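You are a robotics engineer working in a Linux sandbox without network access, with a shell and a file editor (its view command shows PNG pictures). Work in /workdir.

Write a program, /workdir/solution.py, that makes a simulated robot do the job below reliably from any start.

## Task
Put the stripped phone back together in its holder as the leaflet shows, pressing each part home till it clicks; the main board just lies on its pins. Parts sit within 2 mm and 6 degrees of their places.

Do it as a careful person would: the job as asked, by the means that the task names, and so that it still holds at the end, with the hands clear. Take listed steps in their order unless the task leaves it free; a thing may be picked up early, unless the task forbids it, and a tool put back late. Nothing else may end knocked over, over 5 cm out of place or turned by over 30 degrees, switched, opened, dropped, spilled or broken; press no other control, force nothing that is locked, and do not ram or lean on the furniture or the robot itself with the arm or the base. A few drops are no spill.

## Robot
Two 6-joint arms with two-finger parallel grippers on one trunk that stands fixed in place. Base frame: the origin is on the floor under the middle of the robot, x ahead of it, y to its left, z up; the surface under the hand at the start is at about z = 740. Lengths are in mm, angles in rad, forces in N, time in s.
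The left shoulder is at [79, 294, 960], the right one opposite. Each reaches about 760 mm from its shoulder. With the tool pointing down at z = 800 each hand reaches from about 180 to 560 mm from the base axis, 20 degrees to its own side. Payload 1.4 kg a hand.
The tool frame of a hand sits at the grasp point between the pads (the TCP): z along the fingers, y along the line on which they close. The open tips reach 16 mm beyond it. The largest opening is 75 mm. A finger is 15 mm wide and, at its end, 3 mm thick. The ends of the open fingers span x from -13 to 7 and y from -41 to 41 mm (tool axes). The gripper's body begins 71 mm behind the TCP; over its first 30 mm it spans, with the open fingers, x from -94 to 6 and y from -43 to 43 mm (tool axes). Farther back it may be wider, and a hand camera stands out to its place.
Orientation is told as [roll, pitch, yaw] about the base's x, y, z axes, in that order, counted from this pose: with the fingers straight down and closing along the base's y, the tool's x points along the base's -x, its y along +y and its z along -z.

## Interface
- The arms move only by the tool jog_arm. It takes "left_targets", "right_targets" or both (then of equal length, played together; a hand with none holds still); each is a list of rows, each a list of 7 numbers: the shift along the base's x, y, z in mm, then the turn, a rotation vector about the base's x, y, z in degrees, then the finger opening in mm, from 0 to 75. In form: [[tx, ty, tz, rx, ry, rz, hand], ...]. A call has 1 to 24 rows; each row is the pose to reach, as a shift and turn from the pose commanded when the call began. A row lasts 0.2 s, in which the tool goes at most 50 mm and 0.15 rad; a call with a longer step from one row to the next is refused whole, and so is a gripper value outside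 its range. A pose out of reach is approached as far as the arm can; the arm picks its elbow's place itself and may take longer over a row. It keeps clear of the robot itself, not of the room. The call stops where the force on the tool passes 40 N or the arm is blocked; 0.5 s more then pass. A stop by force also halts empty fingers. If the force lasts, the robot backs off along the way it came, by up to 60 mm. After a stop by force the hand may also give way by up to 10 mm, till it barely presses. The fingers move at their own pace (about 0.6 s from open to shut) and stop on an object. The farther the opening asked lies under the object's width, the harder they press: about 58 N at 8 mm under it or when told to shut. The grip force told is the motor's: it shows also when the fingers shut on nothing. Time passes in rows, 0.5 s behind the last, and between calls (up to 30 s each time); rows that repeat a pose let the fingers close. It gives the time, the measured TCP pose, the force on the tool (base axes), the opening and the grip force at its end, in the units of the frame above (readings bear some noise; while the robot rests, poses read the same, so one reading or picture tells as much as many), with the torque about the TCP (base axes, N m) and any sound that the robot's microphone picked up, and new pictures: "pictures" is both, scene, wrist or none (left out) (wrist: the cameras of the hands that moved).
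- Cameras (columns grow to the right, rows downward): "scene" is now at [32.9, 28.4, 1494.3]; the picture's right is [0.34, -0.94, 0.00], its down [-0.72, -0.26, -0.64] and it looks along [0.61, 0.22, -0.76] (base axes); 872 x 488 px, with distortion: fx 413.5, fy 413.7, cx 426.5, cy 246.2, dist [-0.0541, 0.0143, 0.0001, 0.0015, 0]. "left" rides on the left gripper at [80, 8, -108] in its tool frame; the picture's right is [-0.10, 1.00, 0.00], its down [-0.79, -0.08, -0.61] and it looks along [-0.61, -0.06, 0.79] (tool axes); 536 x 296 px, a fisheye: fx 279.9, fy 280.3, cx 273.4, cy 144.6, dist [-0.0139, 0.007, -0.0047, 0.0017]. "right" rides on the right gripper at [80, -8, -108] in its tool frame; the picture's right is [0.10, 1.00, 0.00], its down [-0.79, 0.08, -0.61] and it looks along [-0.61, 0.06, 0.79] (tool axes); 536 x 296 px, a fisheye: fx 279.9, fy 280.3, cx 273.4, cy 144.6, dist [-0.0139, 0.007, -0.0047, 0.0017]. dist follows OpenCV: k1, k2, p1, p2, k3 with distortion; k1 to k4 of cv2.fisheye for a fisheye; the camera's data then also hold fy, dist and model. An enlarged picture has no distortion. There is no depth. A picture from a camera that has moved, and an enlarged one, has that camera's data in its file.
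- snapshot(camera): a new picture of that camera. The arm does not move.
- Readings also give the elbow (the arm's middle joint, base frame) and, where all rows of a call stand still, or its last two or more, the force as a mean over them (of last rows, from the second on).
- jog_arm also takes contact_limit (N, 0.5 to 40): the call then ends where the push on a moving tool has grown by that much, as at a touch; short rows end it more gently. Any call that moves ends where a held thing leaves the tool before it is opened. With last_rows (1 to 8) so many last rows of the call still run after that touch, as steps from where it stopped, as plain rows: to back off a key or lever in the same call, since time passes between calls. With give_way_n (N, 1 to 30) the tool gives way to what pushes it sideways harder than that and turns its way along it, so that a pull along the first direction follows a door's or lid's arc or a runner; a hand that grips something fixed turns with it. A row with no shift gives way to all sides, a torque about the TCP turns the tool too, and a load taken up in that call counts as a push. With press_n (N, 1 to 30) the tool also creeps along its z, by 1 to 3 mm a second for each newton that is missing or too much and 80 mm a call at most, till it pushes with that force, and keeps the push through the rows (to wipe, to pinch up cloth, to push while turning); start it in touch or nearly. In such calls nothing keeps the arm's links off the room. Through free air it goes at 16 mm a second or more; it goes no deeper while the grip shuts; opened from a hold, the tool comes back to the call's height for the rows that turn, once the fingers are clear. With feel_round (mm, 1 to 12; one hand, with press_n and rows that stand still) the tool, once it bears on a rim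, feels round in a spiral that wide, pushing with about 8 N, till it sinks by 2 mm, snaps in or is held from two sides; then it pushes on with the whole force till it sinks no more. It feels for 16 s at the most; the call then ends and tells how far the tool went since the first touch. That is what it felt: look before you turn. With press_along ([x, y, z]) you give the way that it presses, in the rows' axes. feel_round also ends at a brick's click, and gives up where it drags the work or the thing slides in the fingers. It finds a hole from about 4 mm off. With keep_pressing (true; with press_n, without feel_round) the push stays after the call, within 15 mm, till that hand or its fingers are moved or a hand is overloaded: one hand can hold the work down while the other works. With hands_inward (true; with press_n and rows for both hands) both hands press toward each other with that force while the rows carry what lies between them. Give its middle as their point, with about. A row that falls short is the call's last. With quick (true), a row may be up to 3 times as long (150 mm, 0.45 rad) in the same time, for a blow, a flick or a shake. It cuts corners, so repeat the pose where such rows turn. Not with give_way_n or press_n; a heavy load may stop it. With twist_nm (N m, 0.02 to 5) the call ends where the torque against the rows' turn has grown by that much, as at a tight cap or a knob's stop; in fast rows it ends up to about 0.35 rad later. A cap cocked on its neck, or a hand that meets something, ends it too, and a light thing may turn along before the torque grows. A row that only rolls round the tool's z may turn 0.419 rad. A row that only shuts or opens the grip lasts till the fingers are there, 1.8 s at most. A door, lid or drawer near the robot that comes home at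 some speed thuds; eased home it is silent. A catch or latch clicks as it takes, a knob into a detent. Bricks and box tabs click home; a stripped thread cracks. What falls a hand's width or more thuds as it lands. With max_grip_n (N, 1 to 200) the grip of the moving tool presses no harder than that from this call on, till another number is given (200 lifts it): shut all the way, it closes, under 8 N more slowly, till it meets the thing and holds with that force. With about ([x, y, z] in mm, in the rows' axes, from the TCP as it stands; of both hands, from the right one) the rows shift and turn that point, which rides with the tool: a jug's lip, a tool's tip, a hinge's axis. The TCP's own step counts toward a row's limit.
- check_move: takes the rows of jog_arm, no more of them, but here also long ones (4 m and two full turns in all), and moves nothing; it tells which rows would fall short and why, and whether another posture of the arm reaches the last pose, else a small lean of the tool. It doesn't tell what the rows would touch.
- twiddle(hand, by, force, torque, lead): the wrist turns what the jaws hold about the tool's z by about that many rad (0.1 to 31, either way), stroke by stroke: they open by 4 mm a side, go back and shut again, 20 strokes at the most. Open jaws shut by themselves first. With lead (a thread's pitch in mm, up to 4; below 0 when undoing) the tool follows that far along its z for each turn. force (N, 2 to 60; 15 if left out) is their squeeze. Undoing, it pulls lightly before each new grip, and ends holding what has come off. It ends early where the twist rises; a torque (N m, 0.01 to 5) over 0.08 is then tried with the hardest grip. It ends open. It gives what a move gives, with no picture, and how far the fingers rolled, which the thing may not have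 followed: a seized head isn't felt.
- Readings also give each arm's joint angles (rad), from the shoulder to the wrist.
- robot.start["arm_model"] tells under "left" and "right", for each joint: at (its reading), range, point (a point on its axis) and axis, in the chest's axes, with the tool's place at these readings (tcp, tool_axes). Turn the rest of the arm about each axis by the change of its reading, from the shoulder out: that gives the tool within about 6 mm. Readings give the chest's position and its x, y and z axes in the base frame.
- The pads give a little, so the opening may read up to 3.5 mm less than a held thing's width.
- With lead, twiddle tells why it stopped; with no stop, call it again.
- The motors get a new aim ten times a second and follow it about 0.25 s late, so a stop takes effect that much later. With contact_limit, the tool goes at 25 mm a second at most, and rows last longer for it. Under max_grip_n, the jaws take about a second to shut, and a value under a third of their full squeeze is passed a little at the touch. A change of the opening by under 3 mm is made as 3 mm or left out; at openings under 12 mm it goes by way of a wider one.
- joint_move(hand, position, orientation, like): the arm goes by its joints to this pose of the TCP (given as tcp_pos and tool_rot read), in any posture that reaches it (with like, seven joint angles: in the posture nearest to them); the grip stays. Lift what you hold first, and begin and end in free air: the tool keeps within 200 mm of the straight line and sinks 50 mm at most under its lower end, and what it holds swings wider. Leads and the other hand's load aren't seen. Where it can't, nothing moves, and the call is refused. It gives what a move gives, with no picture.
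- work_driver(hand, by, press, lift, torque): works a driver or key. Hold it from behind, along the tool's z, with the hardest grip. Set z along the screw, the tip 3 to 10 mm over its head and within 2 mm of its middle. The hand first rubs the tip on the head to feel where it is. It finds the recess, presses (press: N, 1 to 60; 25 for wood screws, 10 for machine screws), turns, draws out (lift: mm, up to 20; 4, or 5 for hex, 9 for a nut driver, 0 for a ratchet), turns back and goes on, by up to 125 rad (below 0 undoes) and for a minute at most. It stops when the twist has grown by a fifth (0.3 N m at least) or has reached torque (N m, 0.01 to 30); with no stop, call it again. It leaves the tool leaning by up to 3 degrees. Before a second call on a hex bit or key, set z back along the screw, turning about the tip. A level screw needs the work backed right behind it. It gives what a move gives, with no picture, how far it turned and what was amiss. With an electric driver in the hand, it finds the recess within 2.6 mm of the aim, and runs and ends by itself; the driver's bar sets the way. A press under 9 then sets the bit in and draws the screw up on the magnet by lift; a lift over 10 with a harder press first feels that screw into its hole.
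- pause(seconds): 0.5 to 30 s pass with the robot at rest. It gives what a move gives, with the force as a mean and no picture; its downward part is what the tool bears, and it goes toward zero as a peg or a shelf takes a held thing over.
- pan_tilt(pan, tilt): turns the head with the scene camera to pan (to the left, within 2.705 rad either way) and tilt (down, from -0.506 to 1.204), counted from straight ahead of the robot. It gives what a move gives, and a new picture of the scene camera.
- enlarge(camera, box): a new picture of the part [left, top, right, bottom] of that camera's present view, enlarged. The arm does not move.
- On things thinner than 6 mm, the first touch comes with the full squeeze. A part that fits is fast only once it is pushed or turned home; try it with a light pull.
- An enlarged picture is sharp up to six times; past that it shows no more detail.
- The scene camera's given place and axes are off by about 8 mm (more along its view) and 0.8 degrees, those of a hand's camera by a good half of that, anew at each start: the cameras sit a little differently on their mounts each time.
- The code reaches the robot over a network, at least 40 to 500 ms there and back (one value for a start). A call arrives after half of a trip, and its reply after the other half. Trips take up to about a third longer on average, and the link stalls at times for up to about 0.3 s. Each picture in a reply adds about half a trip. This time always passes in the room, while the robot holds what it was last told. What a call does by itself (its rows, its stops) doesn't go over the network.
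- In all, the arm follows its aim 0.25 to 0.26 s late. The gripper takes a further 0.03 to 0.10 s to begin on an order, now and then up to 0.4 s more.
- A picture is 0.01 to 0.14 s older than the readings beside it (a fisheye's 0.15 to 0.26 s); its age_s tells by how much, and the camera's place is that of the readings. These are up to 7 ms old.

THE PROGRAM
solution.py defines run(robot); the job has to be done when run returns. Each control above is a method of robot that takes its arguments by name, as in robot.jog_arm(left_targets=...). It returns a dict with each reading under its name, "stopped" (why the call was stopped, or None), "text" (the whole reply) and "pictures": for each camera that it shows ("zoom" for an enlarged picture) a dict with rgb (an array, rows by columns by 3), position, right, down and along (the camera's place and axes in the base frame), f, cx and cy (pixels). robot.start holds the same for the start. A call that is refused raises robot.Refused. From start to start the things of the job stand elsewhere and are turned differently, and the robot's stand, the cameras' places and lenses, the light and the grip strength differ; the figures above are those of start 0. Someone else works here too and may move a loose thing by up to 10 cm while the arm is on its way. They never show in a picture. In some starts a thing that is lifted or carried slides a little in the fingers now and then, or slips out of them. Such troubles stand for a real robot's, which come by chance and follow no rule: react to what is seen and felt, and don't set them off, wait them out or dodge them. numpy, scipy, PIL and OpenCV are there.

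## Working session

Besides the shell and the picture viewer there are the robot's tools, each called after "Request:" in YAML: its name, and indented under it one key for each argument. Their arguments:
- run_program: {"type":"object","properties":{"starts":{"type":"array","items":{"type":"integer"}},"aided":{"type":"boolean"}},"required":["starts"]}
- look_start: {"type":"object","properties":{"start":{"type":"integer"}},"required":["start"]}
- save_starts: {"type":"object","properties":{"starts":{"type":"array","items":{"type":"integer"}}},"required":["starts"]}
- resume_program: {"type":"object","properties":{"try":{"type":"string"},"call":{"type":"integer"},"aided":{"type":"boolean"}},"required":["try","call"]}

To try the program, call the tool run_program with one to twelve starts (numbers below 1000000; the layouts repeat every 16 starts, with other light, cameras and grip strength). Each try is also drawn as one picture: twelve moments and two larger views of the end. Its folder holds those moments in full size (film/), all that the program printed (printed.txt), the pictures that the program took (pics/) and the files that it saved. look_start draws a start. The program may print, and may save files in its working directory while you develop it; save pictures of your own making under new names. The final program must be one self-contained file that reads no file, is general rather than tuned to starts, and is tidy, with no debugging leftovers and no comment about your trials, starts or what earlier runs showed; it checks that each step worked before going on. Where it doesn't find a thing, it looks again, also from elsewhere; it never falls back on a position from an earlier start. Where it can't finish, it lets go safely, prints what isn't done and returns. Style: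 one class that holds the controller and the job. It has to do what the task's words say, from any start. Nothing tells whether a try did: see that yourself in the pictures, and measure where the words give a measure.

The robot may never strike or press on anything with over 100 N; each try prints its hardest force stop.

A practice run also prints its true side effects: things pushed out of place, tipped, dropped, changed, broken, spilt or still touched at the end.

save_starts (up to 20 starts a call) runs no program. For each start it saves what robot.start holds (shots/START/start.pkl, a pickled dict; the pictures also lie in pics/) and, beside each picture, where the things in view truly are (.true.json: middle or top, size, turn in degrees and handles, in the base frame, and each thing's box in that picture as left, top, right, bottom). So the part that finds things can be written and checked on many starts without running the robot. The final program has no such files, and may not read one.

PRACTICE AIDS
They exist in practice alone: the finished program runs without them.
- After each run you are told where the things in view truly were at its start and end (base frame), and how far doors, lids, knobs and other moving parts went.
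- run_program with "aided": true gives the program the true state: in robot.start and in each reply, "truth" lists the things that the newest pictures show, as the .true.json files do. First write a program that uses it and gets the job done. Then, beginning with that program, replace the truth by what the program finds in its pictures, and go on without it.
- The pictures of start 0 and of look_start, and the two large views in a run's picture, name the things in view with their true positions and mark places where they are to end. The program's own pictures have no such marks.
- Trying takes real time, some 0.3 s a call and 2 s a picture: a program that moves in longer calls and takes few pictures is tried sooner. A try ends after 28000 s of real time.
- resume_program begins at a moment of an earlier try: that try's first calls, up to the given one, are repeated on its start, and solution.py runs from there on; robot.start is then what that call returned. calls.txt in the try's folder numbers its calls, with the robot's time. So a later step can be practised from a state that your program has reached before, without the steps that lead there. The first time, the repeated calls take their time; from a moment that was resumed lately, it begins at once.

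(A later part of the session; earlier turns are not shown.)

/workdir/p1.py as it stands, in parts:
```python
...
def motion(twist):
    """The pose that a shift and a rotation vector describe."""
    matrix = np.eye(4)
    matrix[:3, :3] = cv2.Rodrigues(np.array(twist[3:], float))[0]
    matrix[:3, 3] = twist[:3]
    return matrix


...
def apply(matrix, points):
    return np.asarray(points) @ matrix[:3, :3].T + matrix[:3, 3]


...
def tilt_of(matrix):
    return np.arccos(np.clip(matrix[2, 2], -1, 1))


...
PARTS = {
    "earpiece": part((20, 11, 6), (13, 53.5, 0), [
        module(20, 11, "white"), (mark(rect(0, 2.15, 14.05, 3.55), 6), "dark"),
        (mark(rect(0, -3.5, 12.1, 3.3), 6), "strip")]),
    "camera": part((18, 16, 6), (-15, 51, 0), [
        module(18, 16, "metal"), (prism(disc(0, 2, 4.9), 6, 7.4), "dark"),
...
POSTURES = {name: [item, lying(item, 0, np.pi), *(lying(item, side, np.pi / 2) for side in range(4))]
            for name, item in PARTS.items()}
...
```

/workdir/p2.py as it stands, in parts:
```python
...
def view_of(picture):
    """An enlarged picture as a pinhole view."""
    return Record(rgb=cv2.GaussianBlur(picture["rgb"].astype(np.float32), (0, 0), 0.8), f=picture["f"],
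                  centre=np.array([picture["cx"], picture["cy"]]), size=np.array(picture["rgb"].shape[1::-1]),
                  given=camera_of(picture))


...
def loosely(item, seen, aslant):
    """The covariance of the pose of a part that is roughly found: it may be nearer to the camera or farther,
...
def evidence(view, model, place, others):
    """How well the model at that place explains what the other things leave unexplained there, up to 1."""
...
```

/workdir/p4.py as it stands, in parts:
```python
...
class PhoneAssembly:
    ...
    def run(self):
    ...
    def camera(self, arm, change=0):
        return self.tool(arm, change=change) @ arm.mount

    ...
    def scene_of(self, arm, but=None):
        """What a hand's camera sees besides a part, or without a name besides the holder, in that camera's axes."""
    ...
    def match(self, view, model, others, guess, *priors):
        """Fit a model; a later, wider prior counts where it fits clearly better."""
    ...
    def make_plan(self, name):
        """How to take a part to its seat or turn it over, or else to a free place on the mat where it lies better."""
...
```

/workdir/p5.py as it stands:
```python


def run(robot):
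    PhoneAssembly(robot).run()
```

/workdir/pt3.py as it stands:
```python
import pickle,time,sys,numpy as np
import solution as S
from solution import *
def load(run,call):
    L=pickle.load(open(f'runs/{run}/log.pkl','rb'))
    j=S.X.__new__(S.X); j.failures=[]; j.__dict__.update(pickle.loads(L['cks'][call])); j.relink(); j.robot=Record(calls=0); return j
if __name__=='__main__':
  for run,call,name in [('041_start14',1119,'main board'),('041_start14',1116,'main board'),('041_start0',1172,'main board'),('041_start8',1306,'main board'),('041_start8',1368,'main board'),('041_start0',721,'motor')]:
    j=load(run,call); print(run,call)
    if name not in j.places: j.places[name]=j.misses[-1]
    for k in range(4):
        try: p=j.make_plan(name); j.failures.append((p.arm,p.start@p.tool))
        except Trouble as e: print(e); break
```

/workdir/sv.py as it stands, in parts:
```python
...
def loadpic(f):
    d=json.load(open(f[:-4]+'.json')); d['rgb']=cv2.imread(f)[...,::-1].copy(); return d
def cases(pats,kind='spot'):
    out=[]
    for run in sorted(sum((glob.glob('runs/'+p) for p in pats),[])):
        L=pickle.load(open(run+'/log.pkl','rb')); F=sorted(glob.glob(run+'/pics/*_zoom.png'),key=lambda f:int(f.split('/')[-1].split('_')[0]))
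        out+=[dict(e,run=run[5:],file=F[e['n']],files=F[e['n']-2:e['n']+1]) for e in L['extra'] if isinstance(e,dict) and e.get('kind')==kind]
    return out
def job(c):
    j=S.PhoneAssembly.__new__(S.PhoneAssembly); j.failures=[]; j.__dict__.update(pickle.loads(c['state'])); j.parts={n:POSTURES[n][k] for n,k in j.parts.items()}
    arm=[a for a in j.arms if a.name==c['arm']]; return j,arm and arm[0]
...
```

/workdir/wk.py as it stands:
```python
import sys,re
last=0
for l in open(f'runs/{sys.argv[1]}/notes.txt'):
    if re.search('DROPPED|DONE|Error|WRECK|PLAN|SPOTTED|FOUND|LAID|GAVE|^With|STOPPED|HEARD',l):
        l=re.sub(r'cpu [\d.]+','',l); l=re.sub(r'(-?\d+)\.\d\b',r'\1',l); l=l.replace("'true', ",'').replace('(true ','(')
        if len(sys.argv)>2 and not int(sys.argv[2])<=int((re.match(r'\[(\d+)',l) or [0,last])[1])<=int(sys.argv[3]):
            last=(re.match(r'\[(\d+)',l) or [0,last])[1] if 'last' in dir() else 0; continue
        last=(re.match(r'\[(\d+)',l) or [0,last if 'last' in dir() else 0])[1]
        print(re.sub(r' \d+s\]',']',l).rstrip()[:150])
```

```bash
cd /workdir; python3 wk.py 042_start5 75 200 | cut -c1-150 | head -30; echo; python3 wk.py 042_start2 76 250 | cut -c1-150 | head -30; echo;  python3 wk.py 042_start3 52 250 | cut -c1-150 | head -30
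```

```text
[75] DROPPED main board row 2 up 76.06 ([553, 110, 748] -70.00 0 [746, 750])
With the main board: it was dropped.
[81] FOUND main board 0  [-134 23 -30 0 0 22] ([553, 110, 748] -70.00 0 [746, 750])
[84] SPOTTED main board 0 [-137 22 -28 -0 0 19] tilt 0 ([553, 110, 748] -70.00 0 [746, 750])
[84] PLAN main board left 270 42 2.59 posture 0  from [-137 22 -28 -0 0 19] to [0 28 2 0 0 0]
With the main board: it is not where it was.
[93] FOUND main board 0  [12 46 2 0 0 -0] ([553, 110, 748] -70.00 0 [746, 750])
With the main board: it is not where it was.
[101] FOUND main board 0  [-134 23 -30 0 0 22] ([553, 110, 748] -70.00 0 [746, 750])
[104] SPOTTED main board 0 [-137 22 -28 -0 0 19] tilt 0 ([553, 110, 748] -70.00 0 [746, 750])
[104] PLAN main board left 270 14 1.34 posture 0  from [-137 22 -28 -0 0 19] to [-140 -40 -30 0 0 -40]
[108] SPOTTED main board 0 [-136 23 -33 -0 0 20] tilt 1 ([553, 110, 748] -70.00 0 [746, 750])
[108] PLAN main board left 270 42 10.04 posture 0  from [-136 23 -33 -0 0 20] to [0 28 2 0 0 0]
With the main board: it is not where it was.
[117] FOUND main board 1  [-132 13 -18 0 0 22] ([553, 110, 748] -70.00 0 [746, 750])
[120] SPOTTED main board 0 [-135 22 -31 -1 0 20] tilt 2 ([553, 110, 748] -70.00 0 [746, 750])
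[120] PLAN main board left 270 14 4.39 posture 0  from [-135 22 -31 -1 0 20] to [-140 -40 -30 0 0 -40]
With the main board: it is not where it was.
[129] FOUND main board 1  [-132 13 -18 0 0 22] ([553, 110, 748] -70.00 0 [746, 750])
[132] SPOTTED main board 0 [-133 17 -25 -3 -0 19] tilt 3 ([553, 110, 748] -70.00 0 [746, 750])
[132] PLAN main board left 270 14 2.49 posture 0  from [-133 17 -25 -3 -0 19] to [-140 -60 -30 0 0 100]
[136] SPOTTED main board 0 [-151 17 -31 -1 -3 -160] tilt 3 ([553, 110, 748] -70.00 0 [746, 750])
With the main board: it is out of reach.
[141] FOUND main board 1  [-134 13 -18 0 0 22] ([553, 110, 748] -70.00 0 [746, 750])
[144] SPOTTED main board 0 [-133 18 -25 -3 -0 19] tilt 3 ([553, 110, 748] -70.00 0 [746, 750])
[144] PLAN main board left 270 42 5.05 posture 0  from [-133 18 -25 -3 -0 19] to [0 28 2 0 0 0]
With the main board: it is not where it was.
[154] FOUND main board 0  [12 46 2 0 0 -0] ([553, 110, 748] -70.00 0 [746, 750])
With the main board: it is not where it was.
[164] FOUND main board 1  [-132 13 -18 0 0 22] ([553, 110, 748] -70.00 0 [746, 750])

[76] DROPPED main board row 3 up 62.41 ([556, 87, 754] -79.00 33 [746, 761])
With the main board: it was dropped.
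[82] FOUND main board 0  [11 42 2 0 0 -1] ([556, 87, 754] -79.00 33 [746, 761])
With the main board: it is not where it was.
[92] FOUND main board 0  [-111 25 -18 -0 -0 -165] ([556, 87, 754] -79.00 33 [746, 761])
[95] SPOTTED main board 1 [-108 7 -11 8 -64 -161] tilt 44 ([556, 87, 754] -79.00 33 [746, 761])
With the main board: it is out of reach.
[100] FOUND main board 0  [-112 33 -30 -0 -0 -165] ([556, 87, 754] -79.00 33 [746, 761])
[103] SPOTTED main board 0 [-112 26 -24 -33 -2 10] tilt 33 ([556, 87, 754] -79.00 33 [746, 761])
With the main board: it is out of reach.
[108] FOUND main board 0  [11 42 2 0 0 -1] ([556, 87, 754] -79.00 33 [746, 761])
[112] SPOTTED main board 1 [-2 52 4 -31 0 4] tilt 32 ([556, 87, 754] -79.00 33 [746, 761])
With the main board: it is out of reach.
[118] FOUND main board 0  [11 42 2 0 0 -1] ([556, 87, 754] -79.00 33 [746, 761])
[122] SPOTTED main board 1 [2 48 2 -0 -1 -179] tilt 1 ([556, 87, 754] -79.00 33 [746, 761])
[122] PLAN main board left 180 42 3.20 posture 1 LANDS 0 from [2 48 2 -0 -1 -179] to [-147 -71 25 102 37 27]
[127] SPOTTED main board 1 [-2 45 2 -1 -2 178] tilt 2 ([556, 87, 754] -79.00 33 [746, 761])
With the main board: the fingers did not take it squarely.
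[141] PLAN main board right 270 42 2.18 posture 1 LANDS 0 from [-2 45 2 -1 -2 178] to [175 -66 13 121 44 -88]
[147] SPOTTED main board 0 [7 28 2 0 0 -0] tilt 0 ([557, 87, 754] -79.00 33 [746, 761])
[147] PLAN main board right 0 26 5.68 posture 0  from [7 28 2 0 0 -0] to [0 28 2 0 0 0]
[151] SPOTTED main board 1 [0 44 3 -1 0 0] tilt 2 ([557, 87, 754] -79.00 33 [746, 761])
[151] PLAN main board right 0 42 1.48 posture 1  from [0 44 3 -1 0 0] to [160 -80 -30 0 0 0]
With the main board: it is not where it was.
[160] FOUND main board 0  [11 42 2 0 0 -1] ([557, 87, 754] -79.00 33 [746, 761])
[164] SPOTTED main board 1 [0 46 2 0 0 179] tilt 0 ([557, 87, 754] -79.00 33 [746, 761])
[164] PLAN main board right 90 -42 1.49 posture 1 LANDS 0 from [0 46 2 0 0 179] to [175 -66 10 121 44 -88]
[170] SPOTTED main board 1 [2 47 2 0 0 179] tilt 0 ([557, 87, 754] -79.00 33 [746, 761])
With the main board: the fingers did not take it squarely.
[185] PLAN main board right 90 -42 2.11 posture 1 LANDS 0 from [2 47 2 0 0 179] to [175 -66 10 121 44 -88]

[52] DROPPED main board row 4 up 72.78 ([548, 119, 752] -48.00 167 [744, 759])
With the main board: it was dropped.
[58] FOUND main board 0  [9 47 2 0 0 -0] ([548, 119, 752] -48.00 167 [744, 759])
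With the main board: it is not where it was.
[68] FOUND main board 1  [-141 12 -20 0 0 37] ([548, 119, 752] -48.00 167 [744, 759])
[71] SPOTTED main board 1 [-141 12 -20 -0 -0 -146] tilt 0 ([548, 119, 752] -48.00 167 [744, 759])
[71] PLAN main board left 90 42 1.95 posture 1 LANDS 0 from [-141 12 -20 -0 -0 -146] to [-135 -66 13 121 -44 88]
With the main board: it is not where it was.
[82] FOUND main board 0  [9 47 2 0 0 -0] ([548, 119, 752] -48.00 167 [744, 759])
[86] SPOTTED main board 1 [-2 62 2 0 0 0] tilt 0 ([548, 119, 752] -48.00 167 [744, 759])
[86] PLAN main board right 0 30 0.75 posture 1  from [-2 62 2 0 0 0] to [160 -80 -30 0 0 0]
[93] SPOTTED main board 1 [14 34 1 0 0 -90] tilt 1 ([548, 119, 752] -48.00 167 [744, 759])
[93] PLAN main board left 90 42 1.95 posture 1 LANDS 0 from [14 34 1 0 0 -90] to [-135 -66 13 121 -44 88]
[100] SPOTTED main board 1 [13 28 2 0 0 90] tilt 0 ([548, 119, 752] -48.00 167 [744, 759])
[100] PLAN main board right 90 42 1.95 posture 1 LANDS 0 from [13 28 2 0 0 -89] to [175 -66 13 37 -102 27]
[106] SPOTTED main board 1 [11 27 2 0 0 -89] tilt 0 ([548, 119, 752] -48.00 167 [744, 759])
With the main board: the fingers did not take it squarely.
[118] PLAN main board right 0 -42 2.82 posture 1 LANDS 0 from [11 27 2 0 0 -89] to [169 -54 23 96 -55 -40]
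[123] SPOTTED main board 4 [26 23 2 0 0 89] tilt 0 ([548, 119, 752] -48.00 167 [744, 759])
[123] PLAN main board right 270 30 0.81 posture 4 LANDS 0 from [26 23 2 0 0 89] to [171 -78 -27 -44 -52 89]
With the main board: it is not where it was.
[132] FOUND main board 0  [9 47 2 0 0 -0] ([548, 119, 752] -48.00 167 [744, 759])
[136] SPOTTED main board 1 [0 68 -0 -0 -1 -179] tilt 1 ([548, 119, 752] -48.00 167 [744, 759])
[136] PLAN main board left 180 42 2.16 posture 1  from [0 68 -0 -0 -1 -179] to [-120 -80 -30 0 0 140]
[141] SPOTTED main board 1 [-2 45 2 -0 -2 -179] tilt 2 ([548, 119, 752] -48.00 167 [744, 759])
[141] PLAN main board right 90 -42 3.16 posture 1 LANDS 0 from [-2 45 2 -0 -2 -179] to [-136 -59 10 90 76 -66]
With the main board: it is not where it was.
[152] FOUND main board 0  [9 47 2 0 0 -0] ([548, 119, 752] -48.00 167 [744, 759])
[156] SPOTTED main board 1 [-1 63 2 0 0 -0] tilt 0 ([548, 119, 752] -48.00 167 [744, 759])
[156] PLAN main board right 0 30 1.55 posture 1  from [-1 63 2 0 0 -0] to [160 -80 -30 0 0 0]
```

```bash
cd /workdir; python3 wk.py 042_start4 262 560 | cut -c1-150 | head -22; echo; python3 wk.py 042_start8 51 290 | cut -c1-150 | head -30; echo;  python3 wk.py 042_start14 357 575 | cut -c1-150 | head -20
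```

```text
[262] DROPPED shield row 2 up 70.90 ([563, 44, 748] 150.00 180 [746, 750])
With the shield: it was dropped.
[267] FOUND shield 0  [-68 33 -30 0 0 60] ([563, 44, 748] 150.00 180 [746, 750])
[271] SPOTTED shield 0 [-69 30 -30 0 0 59] tilt 0 ([563, 44, 748] 150.00 180 [746, 750])
[271] PLAN shield right 0 34 1.39 posture 0  from [-69 30 -30 0 0 59] to [0 28 4 0 0 0]
[277] SPOTTED shield 0 [-68 31 -30 -0 0 59] tilt 0 ([563, 44, 748] 150.00 180 [746, 750])
[316] PLAN shield right 0 30 0.71 posture 0  from [0 29 6 0 -0 -0] to [0 28 4 0 0 0]
[319] SPOTTED shield 0 [1 30 6 0 0 -0] tilt 0 ([560, -25, 785] 90.00 180 [783, 787])
[404] SPOTTED shield 0 [-1 28 6 0 0 -0] tilt 0 ([559, -24, 785] 90.00 180 [783, 787])
[404] PLAN shield right 0 30 0.71 posture 0  from [-1 28 6 0 0 -0] to [0 28 4 0 0 0]
[407] SPOTTED shield 0 [-2 24 6 -0 -0 -0] tilt 0 ([559, -24, 785] 90.00 180 [783, 787])
With the shield: it is not clear how it sits in the fingers.
[533] PLAN shield right 90 42 1.48 posture 0  from [1 27 3 1 3 4] to [0 28 4 0 0 0]
[538] SPOTTED shield 0 [0 31 6 0 0 -0] tilt 0 ([562, -24, 785] 89.00 180 [783, 787])
With the shield: it does not find its guides.

[51] DROPPED main board row 4 up 69.79 ([538, 102, 754] -46.00 39 [746, 763])
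With the main board: it was dropped.
[57] FOUND main board 0  [9 45 2 0 0 -1] ([538, 102, 754] -46.00 39 [746, 763])
With the main board: it is not where it was.
[67] FOUND main board 0  [-127 7 -18 -0 -0 -135] ([538, 102, 754] -46.00 39 [746, 763])
[70] SPOTTED main board 0 [-127 6 -24 -37 -14 42] tilt 39 ([538, 102, 754] -46.00 39 [746, 763])
[70] PLAN main board left 180 -34 6.41 posture 0  from [-127 6 -24 -37 -14 42] to [-160 -20 -30 0 0 -80]
[73] SPOTTED main board 0 [-128 6 -24 -37 -14 42] tilt 40 ([538, 102, 754] -46.00 39 [746, 763])
With the main board: it is out of reach.
[79] FOUND main board 0  [9 45 2 0 0 -1] ([538, 102, 754] -46.00 39 [746, 763])
[83] SPOTTED main board 1 [4 49 2 -0 -0 -179] tilt 0 ([538, 102, 754] -46.00 39 [746, 763])
[83] PLAN main board right 270 -42 3.00 posture 1 LANDS 0 from [4 49 2 0 0 0] to [179 -63 10 37 -102 27]
[89] SPOTTED main board 2 [6 24 -5 8 5 -178] tilt 6 ([538, 102, 754] -46.00 39 [746, 763])
[89] PLAN main board left 90 42 1.49 posture 2 LANDS 0 from [6 24 -5 8 5 -178] to [170 -84 -19 26 -73 -123]
With the main board: it is not where it was.
[100] FOUND main board 0  [9 45 2 0 0 -1] ([538, 102, 754] -46.00 39 [746, 763])
With the main board: it is not where it was.
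[110] FOUND main board 0  [-127 7 -18 -0 -0 -135] ([538, 102, 754] -46.00 39 [746, 763])
[113] SPOTTED main board 0 [-128 6 -24 -37 -14 42] tilt 39 ([538, 102, 754] -46.00 39 [746, 763])
With the main board: it is out of reach.
[118] FOUND main board 0  [-113 -4 -18 0 0 45] ([538, 102, 754] -46.00 39 [746, 763])
[121] SPOTTED main board 0 [-123 9 -24 -37 -14 42] tilt 39 ([538, 102, 754] -46.00 39 [746, 763])
[121] PLAN main board left 270 42 14.69 posture 0  from [-123 9 -24 -37 -14 42] to [0 28 2 0 0 0]
[125] SPOTTED main board 0 [-123 10 -24 -36 -14 42] tilt 39 ([538, 102, 754] -46.00 39 [746, 763])
With the main board: the fingers did not take it squarely.
[152] PLAN main board left 180 -34 6.68 posture 0  from [-123 10 -24 -36 -14 42] to [-156 -16 -30 0 0 -80]
[156] SPOTTED main board 0 [-124 9 -24 -36 -14 42] tilt 39 ([538, 102, 754] -46.00 38 [746, 763])
[179] SPOTTED main board 0 [-154 -17 -30 0 0 -79] tilt 0 ([510, 131, 748] -169.00 0 [746, 750])
[179] PLAN main board left 0 34 1.39 posture 0  from [-154 -17 -30 0 0 -79] to [0 28 2 0 0 0]
[182] SPOTTED main board 0 [-154 -16 -30 -0 0 -79] tilt 0 ([510, 131, 748] -169.00 0 [746, 750])

[357] DROPPED shield row 3 up 54.86 ([522, 9, 748] -88.00 0 [746, 750])
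With the shield: it was dropped.
[362] FOUND shield 0  [-84 -8 -30 0 0 0] ([522, 9, 748] -88.00 0 [746, 750])
[365] SPOTTED shield 0 [-88 -4 -30 0 0 2] tilt 0 ([522, 9, 748] -88.00 0 [746, 750])
[365] PLAN shield right 90 34 0.80 posture 0  from [-88 -4 -30 0 0 2] to [0 28 4 0 0 0]
[370] SPOTTED shield 0 [-88 -4 -30 -0 -0 2] tilt 0 ([522, 9, 748] -88.00 0 [746, 750])
With the shield: the fingers did not take it squarely.
[382] PLAN shield right 0 42 1.05 posture 0  from [-88 -4 -30 -0 -0 2] to [0 28 4 0 0 0]
[386] SPOTTED shield 0 [-89 -4 -30 0 -0 1] tilt 0 ([522, 10, 748] -88.00 0 [746, 750])
With the shield: the fingers did not take it squarely.
[404] PLAN shield right 90 34 1.30 posture 0  from [-89 -4 -30 0 -0 1] to [0 28 4 0 0 0]
[408] SPOTTED shield 0 [-88 -3 -30 0 -0 2] tilt 0 ([522, 10, 748] -88.00 0 [746, 750])
With the shield: the fingers did not take it squarely.
[420] PLAN shield left 0 42 1.46 posture 0  from [-88 -3 -30 0 -0 2] to [0 28 4 0 0 0]
[425] SPOTTED shield 0 [-88 -4 -30 0 -0 2] tilt 0 ([522, 10, 748] -88.00 0 [746, 750])
With the shield: the fingers did not take it squarely.
[438] PLAN shield right 0 38 1.54 posture 0  from [-88 -4 -30 0 -0 2] to [0 28 4 0 0 0]
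[444] SPOTTED shield 0 [-89 -4 -30 0 -0 2] tilt 0 ([522, 10, 748] -88.00 0 [746, 750])
With the shield: the fingers did not take it squarely.
[457] PLAN shield left 0 42 1.79 posture 0  from [-89 -4 -30 0 -0 2] to [0 28 4 0 0 0]
```

```bash
cd /workdir; cat > sv8.py <<'E'
from sv import *
import re,collections
def truep(c):
    x,y,z=c['truth']['centre']; return np.array([-(y+(75 if c['run'].endswith('14') else 25)),x-531,z-776.5])
def spotted(run):
    d={}
    for l in open(f'runs/{run}/notes.txt'):
        m=re.match(r'\[(\d+) \d+s\] SPOTTED (.*?) (\d) \[(.*?)\]',l)
        if m: d[int(m[1])]=(int(m[3]),motion(np.array(m[4].split(),float)/[1,1,1,57.3,57.3,57.3]))
    return d
def work(c):
    j,arm=job(c); name=c['name']; view=view_of(loadpic(c['file'])); k,p=c['res']; item=POSTURES[name][k]; scene=j.scene_of(arm,name); g=inv(j.camera(arm))@p
    r=j.match(view,item.model,scene,g,loosely(item,g,False)); e=evidence(view,item.model,r.place,scene)
    real=p@item.frame; err=apply(real,[0,0,PARTS[name].size[2]/2])-truep(c)
    return dict(run=c['run'],call=c['call'],name=name,k=k,share=r.share,count=r.count,e=e,err=err,tilt=np.degrees(tilt_of(real)),T=c['truth']['tilt'],p=p[:3,3],file=c['file'])
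if __name__=='__main__':
    C=cases(['042*']); SP={r:spotted(r) for r in {c['run'] for c in C}}; D=[]; seen=collections.Counter()
    for c in C:
        c['res']=SP[c['run']].get(c['call'])
        if c['res']:
            key=(c['run'],c['name'],tuple((c['res'][1][:2,3]/15).round())); seen[key]+=1
            if seen[key]<=3: D.append(c)
    print(len(C),len(D))
    with mp.Pool(2) as P: R=P.map(work,D,4)
    pickle.dump(R,open('sv8.pkl','wb'))
    for name in list(PARTS)[5:]:
        for lab,f in (('right',lambda r:norm(r['err'][:2])<12 and abs(r['tilt']-r['T'])<15),('near',lambda r:norm(r['err'][:2])<20 and not(norm(r['err'][:2])<12 and abs(r['tilt']-r['T'])<15)),('phantom',lambda r:norm(r['err'][:2])>=20)):
            Q=[r for r in R if r['name']==name and f(r)]
            print(name,lab,len(Q),' '.join(f"{r['share']*100:.0f}/{r['count']}/{r['e']*100:.0f}"+(f"k{r['k']}" if r['k'] else '') for r in sorted(Q,key=lambda r:r['e'])[::(-1 if lab=='phantom' else 1)][:28]))
E
OMP_NUM_THREADS=1 OPENBLAS_NUM_THREADS=1 timeout 500 python3 sv8.py; cat > pf.py <<'E'
from pt3 import *
import cProfile,pstats
j=load('041_start8',1306)
cProfile.run("j.make_plan('main board')",'pf.out'); pstats.Stats('pf.out').sort_stats('cumtime').print_stats(18)
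E
python3 pf.py | cut -c1-130 | tail -26
```

```text
510 252
main board right 60 100/101/17 71/35/17 59/59/22k1 100/32/23k1 94/146/25 100/34/26 82/96/26 99/132/27 67/79/27k1 79/120/27 83/96/27 54/69/28k1 86/101/28 87/94/29 82/96/29 84/58/29 86/44/29 100/135/30 62/65/32k1 85/89/33 89/74/34 92/77/35 92/149/36 59/46/37k1 96/93/37 98/146/37 97/118/39 100/124/41
main board near 4 76/45/11 43/86/19k1 61/99/25k4 60/86/30k2
main board phantom 20 59/93/13 76/59/-34k1 66/68/-34k1 73/55/-62k1 58/65/-63k1 73/45/-65k1 72/39/-66k1 81/52/-70k2 84/81/-81k4 75/64/-82k1 75/63/-85k1 80/55/-88k1 62/69/-91k1 73/45/-91k1 73/63/-97k1 65/84/-102k1 67/69/-114k1 44/70/-127k4 61/80/-133 64/55/-146k4
shield right 16 100/45/0k1 96/54/10 85/84/26 80/84/35k1 94/66/40 89/46/42 98/56/42 92/51/42k4 92/65/44k1 92/85/47k1 93/60/48 100/71/63 100/54/66 100/68/72 100/70/74 98/57/76
shield near 21 98/58/16 97/66/18 97/60/19 98/66/20 69/54/28 99/71/29 93/42/32 100/57/36 96/69/41 96/67/42 100/58/46 85/46/46 92/51/46 93/67/46 91/58/47 87/60/50 94/48/55k2 81/64/61 100/43/63 94/48/70k2 100/71/72
shield phantom 107 63/92/58k2 74/80/57 70/73/56 86/72/55k2 53/78/54k2 73/56/52 79/52/51k2 76/76/51k2 98/56/51k2 70/70/48 66/70/48 78/69/48 75/57/47 57/81/47 54/72/46k2 72/60/45 77/60/45 50/56/44k4 75/84/43 73/75/42k2 79/56/41 72/67/41 88/78/40 68/82/39 61/94/39 71/42/39k1 79/61/38k2 71/82/38
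battery right 14 77/175/30 94/241/41 95/263/51 100/259/52 97/196/56 86/201/57 100/220/58 99/215/59 100/61/60k1 100/62/61k1 100/62/61k1 91/268/63 100/255/63 91/272/63
battery near 0 
battery phantom 1 78/67/-33k1
back cover right 9 100/212/57 99/250/62 86/192/67 99/250/68 95/285/69 98/224/70 95/221/71 99/211/73 100/239/74
back cover near 0 
back cover phantom 0 
         11758585 function calls (11746519 primitive calls) in 15.796 seconds

   Ordered by: cumulative time
   List reduced from 188 to 18 due to restriction <18>

   ncalls  tottime  percall  cumtime  percall filename:lineno(function)
        1    0.000    0.000   15.796   15.796 {built-in method builtins.exec}
        1    0.000    0.000   15.795   15.795 <string>:1(<module>)
        1    0.000    0.000   15.795   15.795 /workdir/solution.py:1701(make_plan)
        1    0.002    0.002   15.795   15.795 /workdir/solution.py:1416(make_plan)
     2826    0.038    0.000   14.717    0.005 /workdir/solution.py:1366(strain)
      536    0.037    0.000   11.760    0.022 /workdir/solution.py:1382(best_way)
     2826    0.046    0.000   11.406    0.004 /workdir/solution.py:804(angles_for)
     2826    0.491    0.000   11.253    0.004 /workdir/solution.py:628(backward)
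28026/15960    0.019    0.000    9.103    0.001 {built-in method builtins.min}
       29    0.000    0.000    7.106    0.245 /workdir/solution.py:1426(onward)
      493    0.002    0.000    7.104    0.014 /workdir/solution.py:1427(<genexpr>)
    27184    1.608    0.000    5.747    0.000 /workdir/solution.py:611(forward)
    27184    0.124    0.000    4.193    0.000 /workdir/solution.py:624(shift_and_turn)
    27186    0.838    0.000    3.396    0.000 /workdir/solution.py:31(twist_of)
     1065    0.005    0.000    3.197    0.003 /workdir/solution.py:843(clearance)
    15975    0.033    0.000    3.172    0.000 /workdir/solution.py:844(<genexpr>)
    14910    0.974    0.000    2.784    0.000 /workdir/solution.py:169(gap)
       17    0.013    0.001    2.480    0.146 /workdir/solution.py:1398(ways_over)
```

```bash
cd /workdir && wc -l p1.py p2.py p3.py p4.py p5.py solution_v10.py && cat mk.sh && cat x9.py
```

```text
   335 p1.py
   262 p2.py
    58 p3.py
   964 p4.py
     4 p5.py
  1507 solution_v10.py
  3130 total
#!/bin/sh
# mk.sh [experiment [run call]]: build solution.py; without argument the final program
if [ -n "$1" ]; then cat p1.py p2.py p3.py p4.py dev.py $1 > solution.py; else cat p1.py p2.py p3.py p4.py p5.py > solution.py; fi
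if [ -n "$2" ]; then python3 -c "
import pickle,base64
c=pickle.load(open('runs/$2/log.pkl','rb'))['cks'][$3]
s=open('solution.py').read().replace(\"CHECKPOINT = ''\",'CHECKPOINT = '+repr(base64.b64encode(c).decode())); open('solution.py','w').write(s)"; fi
python3 -c "import solution"


class X(Dev):
    """Drops parts on their way, then lets the job recover them."""
    def __init__(s, robot):
        s.rng = np.random.default_rng(int(abs(sum(robot.start['left_tcp_pos'])) * 10) + SEED)
        s.names = [list(PARTS)[s.rng.integers(5)]] * MODULE + list(PARTS)[5:]
        s.drops = {n: DROPS for n in PARTS}; s.row = None
        super().__init__(robot)
    def run(s):
        try:
            for name in s.names:
                if name in s.done: continue
                try: s.assemble(name)
                except Trouble:
                    s.note('GAVE UP', name)
                    for arm in s.arms:
                        if arm.load: s.set_aside(arm)
        finally: s.stand_clear()
        s.note('DONE', s.done)
    def next_step(s, name):
        if s.robot.calls > CAP: raise StopIteration
        super().next_step(name)
    def order(s, control, **a):
        if s.row is not None and control == 'jog_arm':
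            for rows in (v for k, v in a.items() if k.endswith('targets')):
                for r in rows[:s.row]: r[6] = 0
        super().order(control, **a)
    def insert(s, arm, name):
        if not s.drops[name]: return super().insert(arm, name)
        s.drops[name] -= 1
        here = s.tool(arm); x = (s.tool(arm) @ arm.load.place)[0, 3]
        goal = s.raised(arm, s.nearest(arm, PARTS[name].seat @ s.plan.tool, 0), SAFE)
        up = SAFE + s.rng.uniform(0, 40)
        for other in s.arms:
            if other is not arm: s.park(other)
        way = [s.raised(arm, q, up) for q in ramp(arm.command, goal, 8)]
        s.move(arm, s.raised(arm, arm.command, up))
        s.row = int(s.rng.integers(0, 5)); opening = s.width(arm) + s.rng.uniform(3.5, 8)
        place, arm.load = arm.load.place, None
        try: s.play(arm, way, opening)
        finally: row, s.row = s.row, None
        s.lose(name, s.tool(arm) @ place)
        s.robot.snapshot(camera='scene'); s.note('DROPPED', name, 'row', row, 'up', up, s.true(name))
        raise Trouble('it was dropped')


SEED, MODULE, DROPS, CAP = 0, 0, 2, 750


def run(robot):
    import sys
    out = sys.stdout; sys.stdout = open('notes.txt', 'w')
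    job = X(robot)
    try: job.run()
    except Exception: traceback.print_exc(file=sys.stdout)
    finally:
        job.save(); sys.stdout.close(); sys.stdout = out
        print(*open('notes.txt').read().splitlines()[-2:], sep='\n')
```

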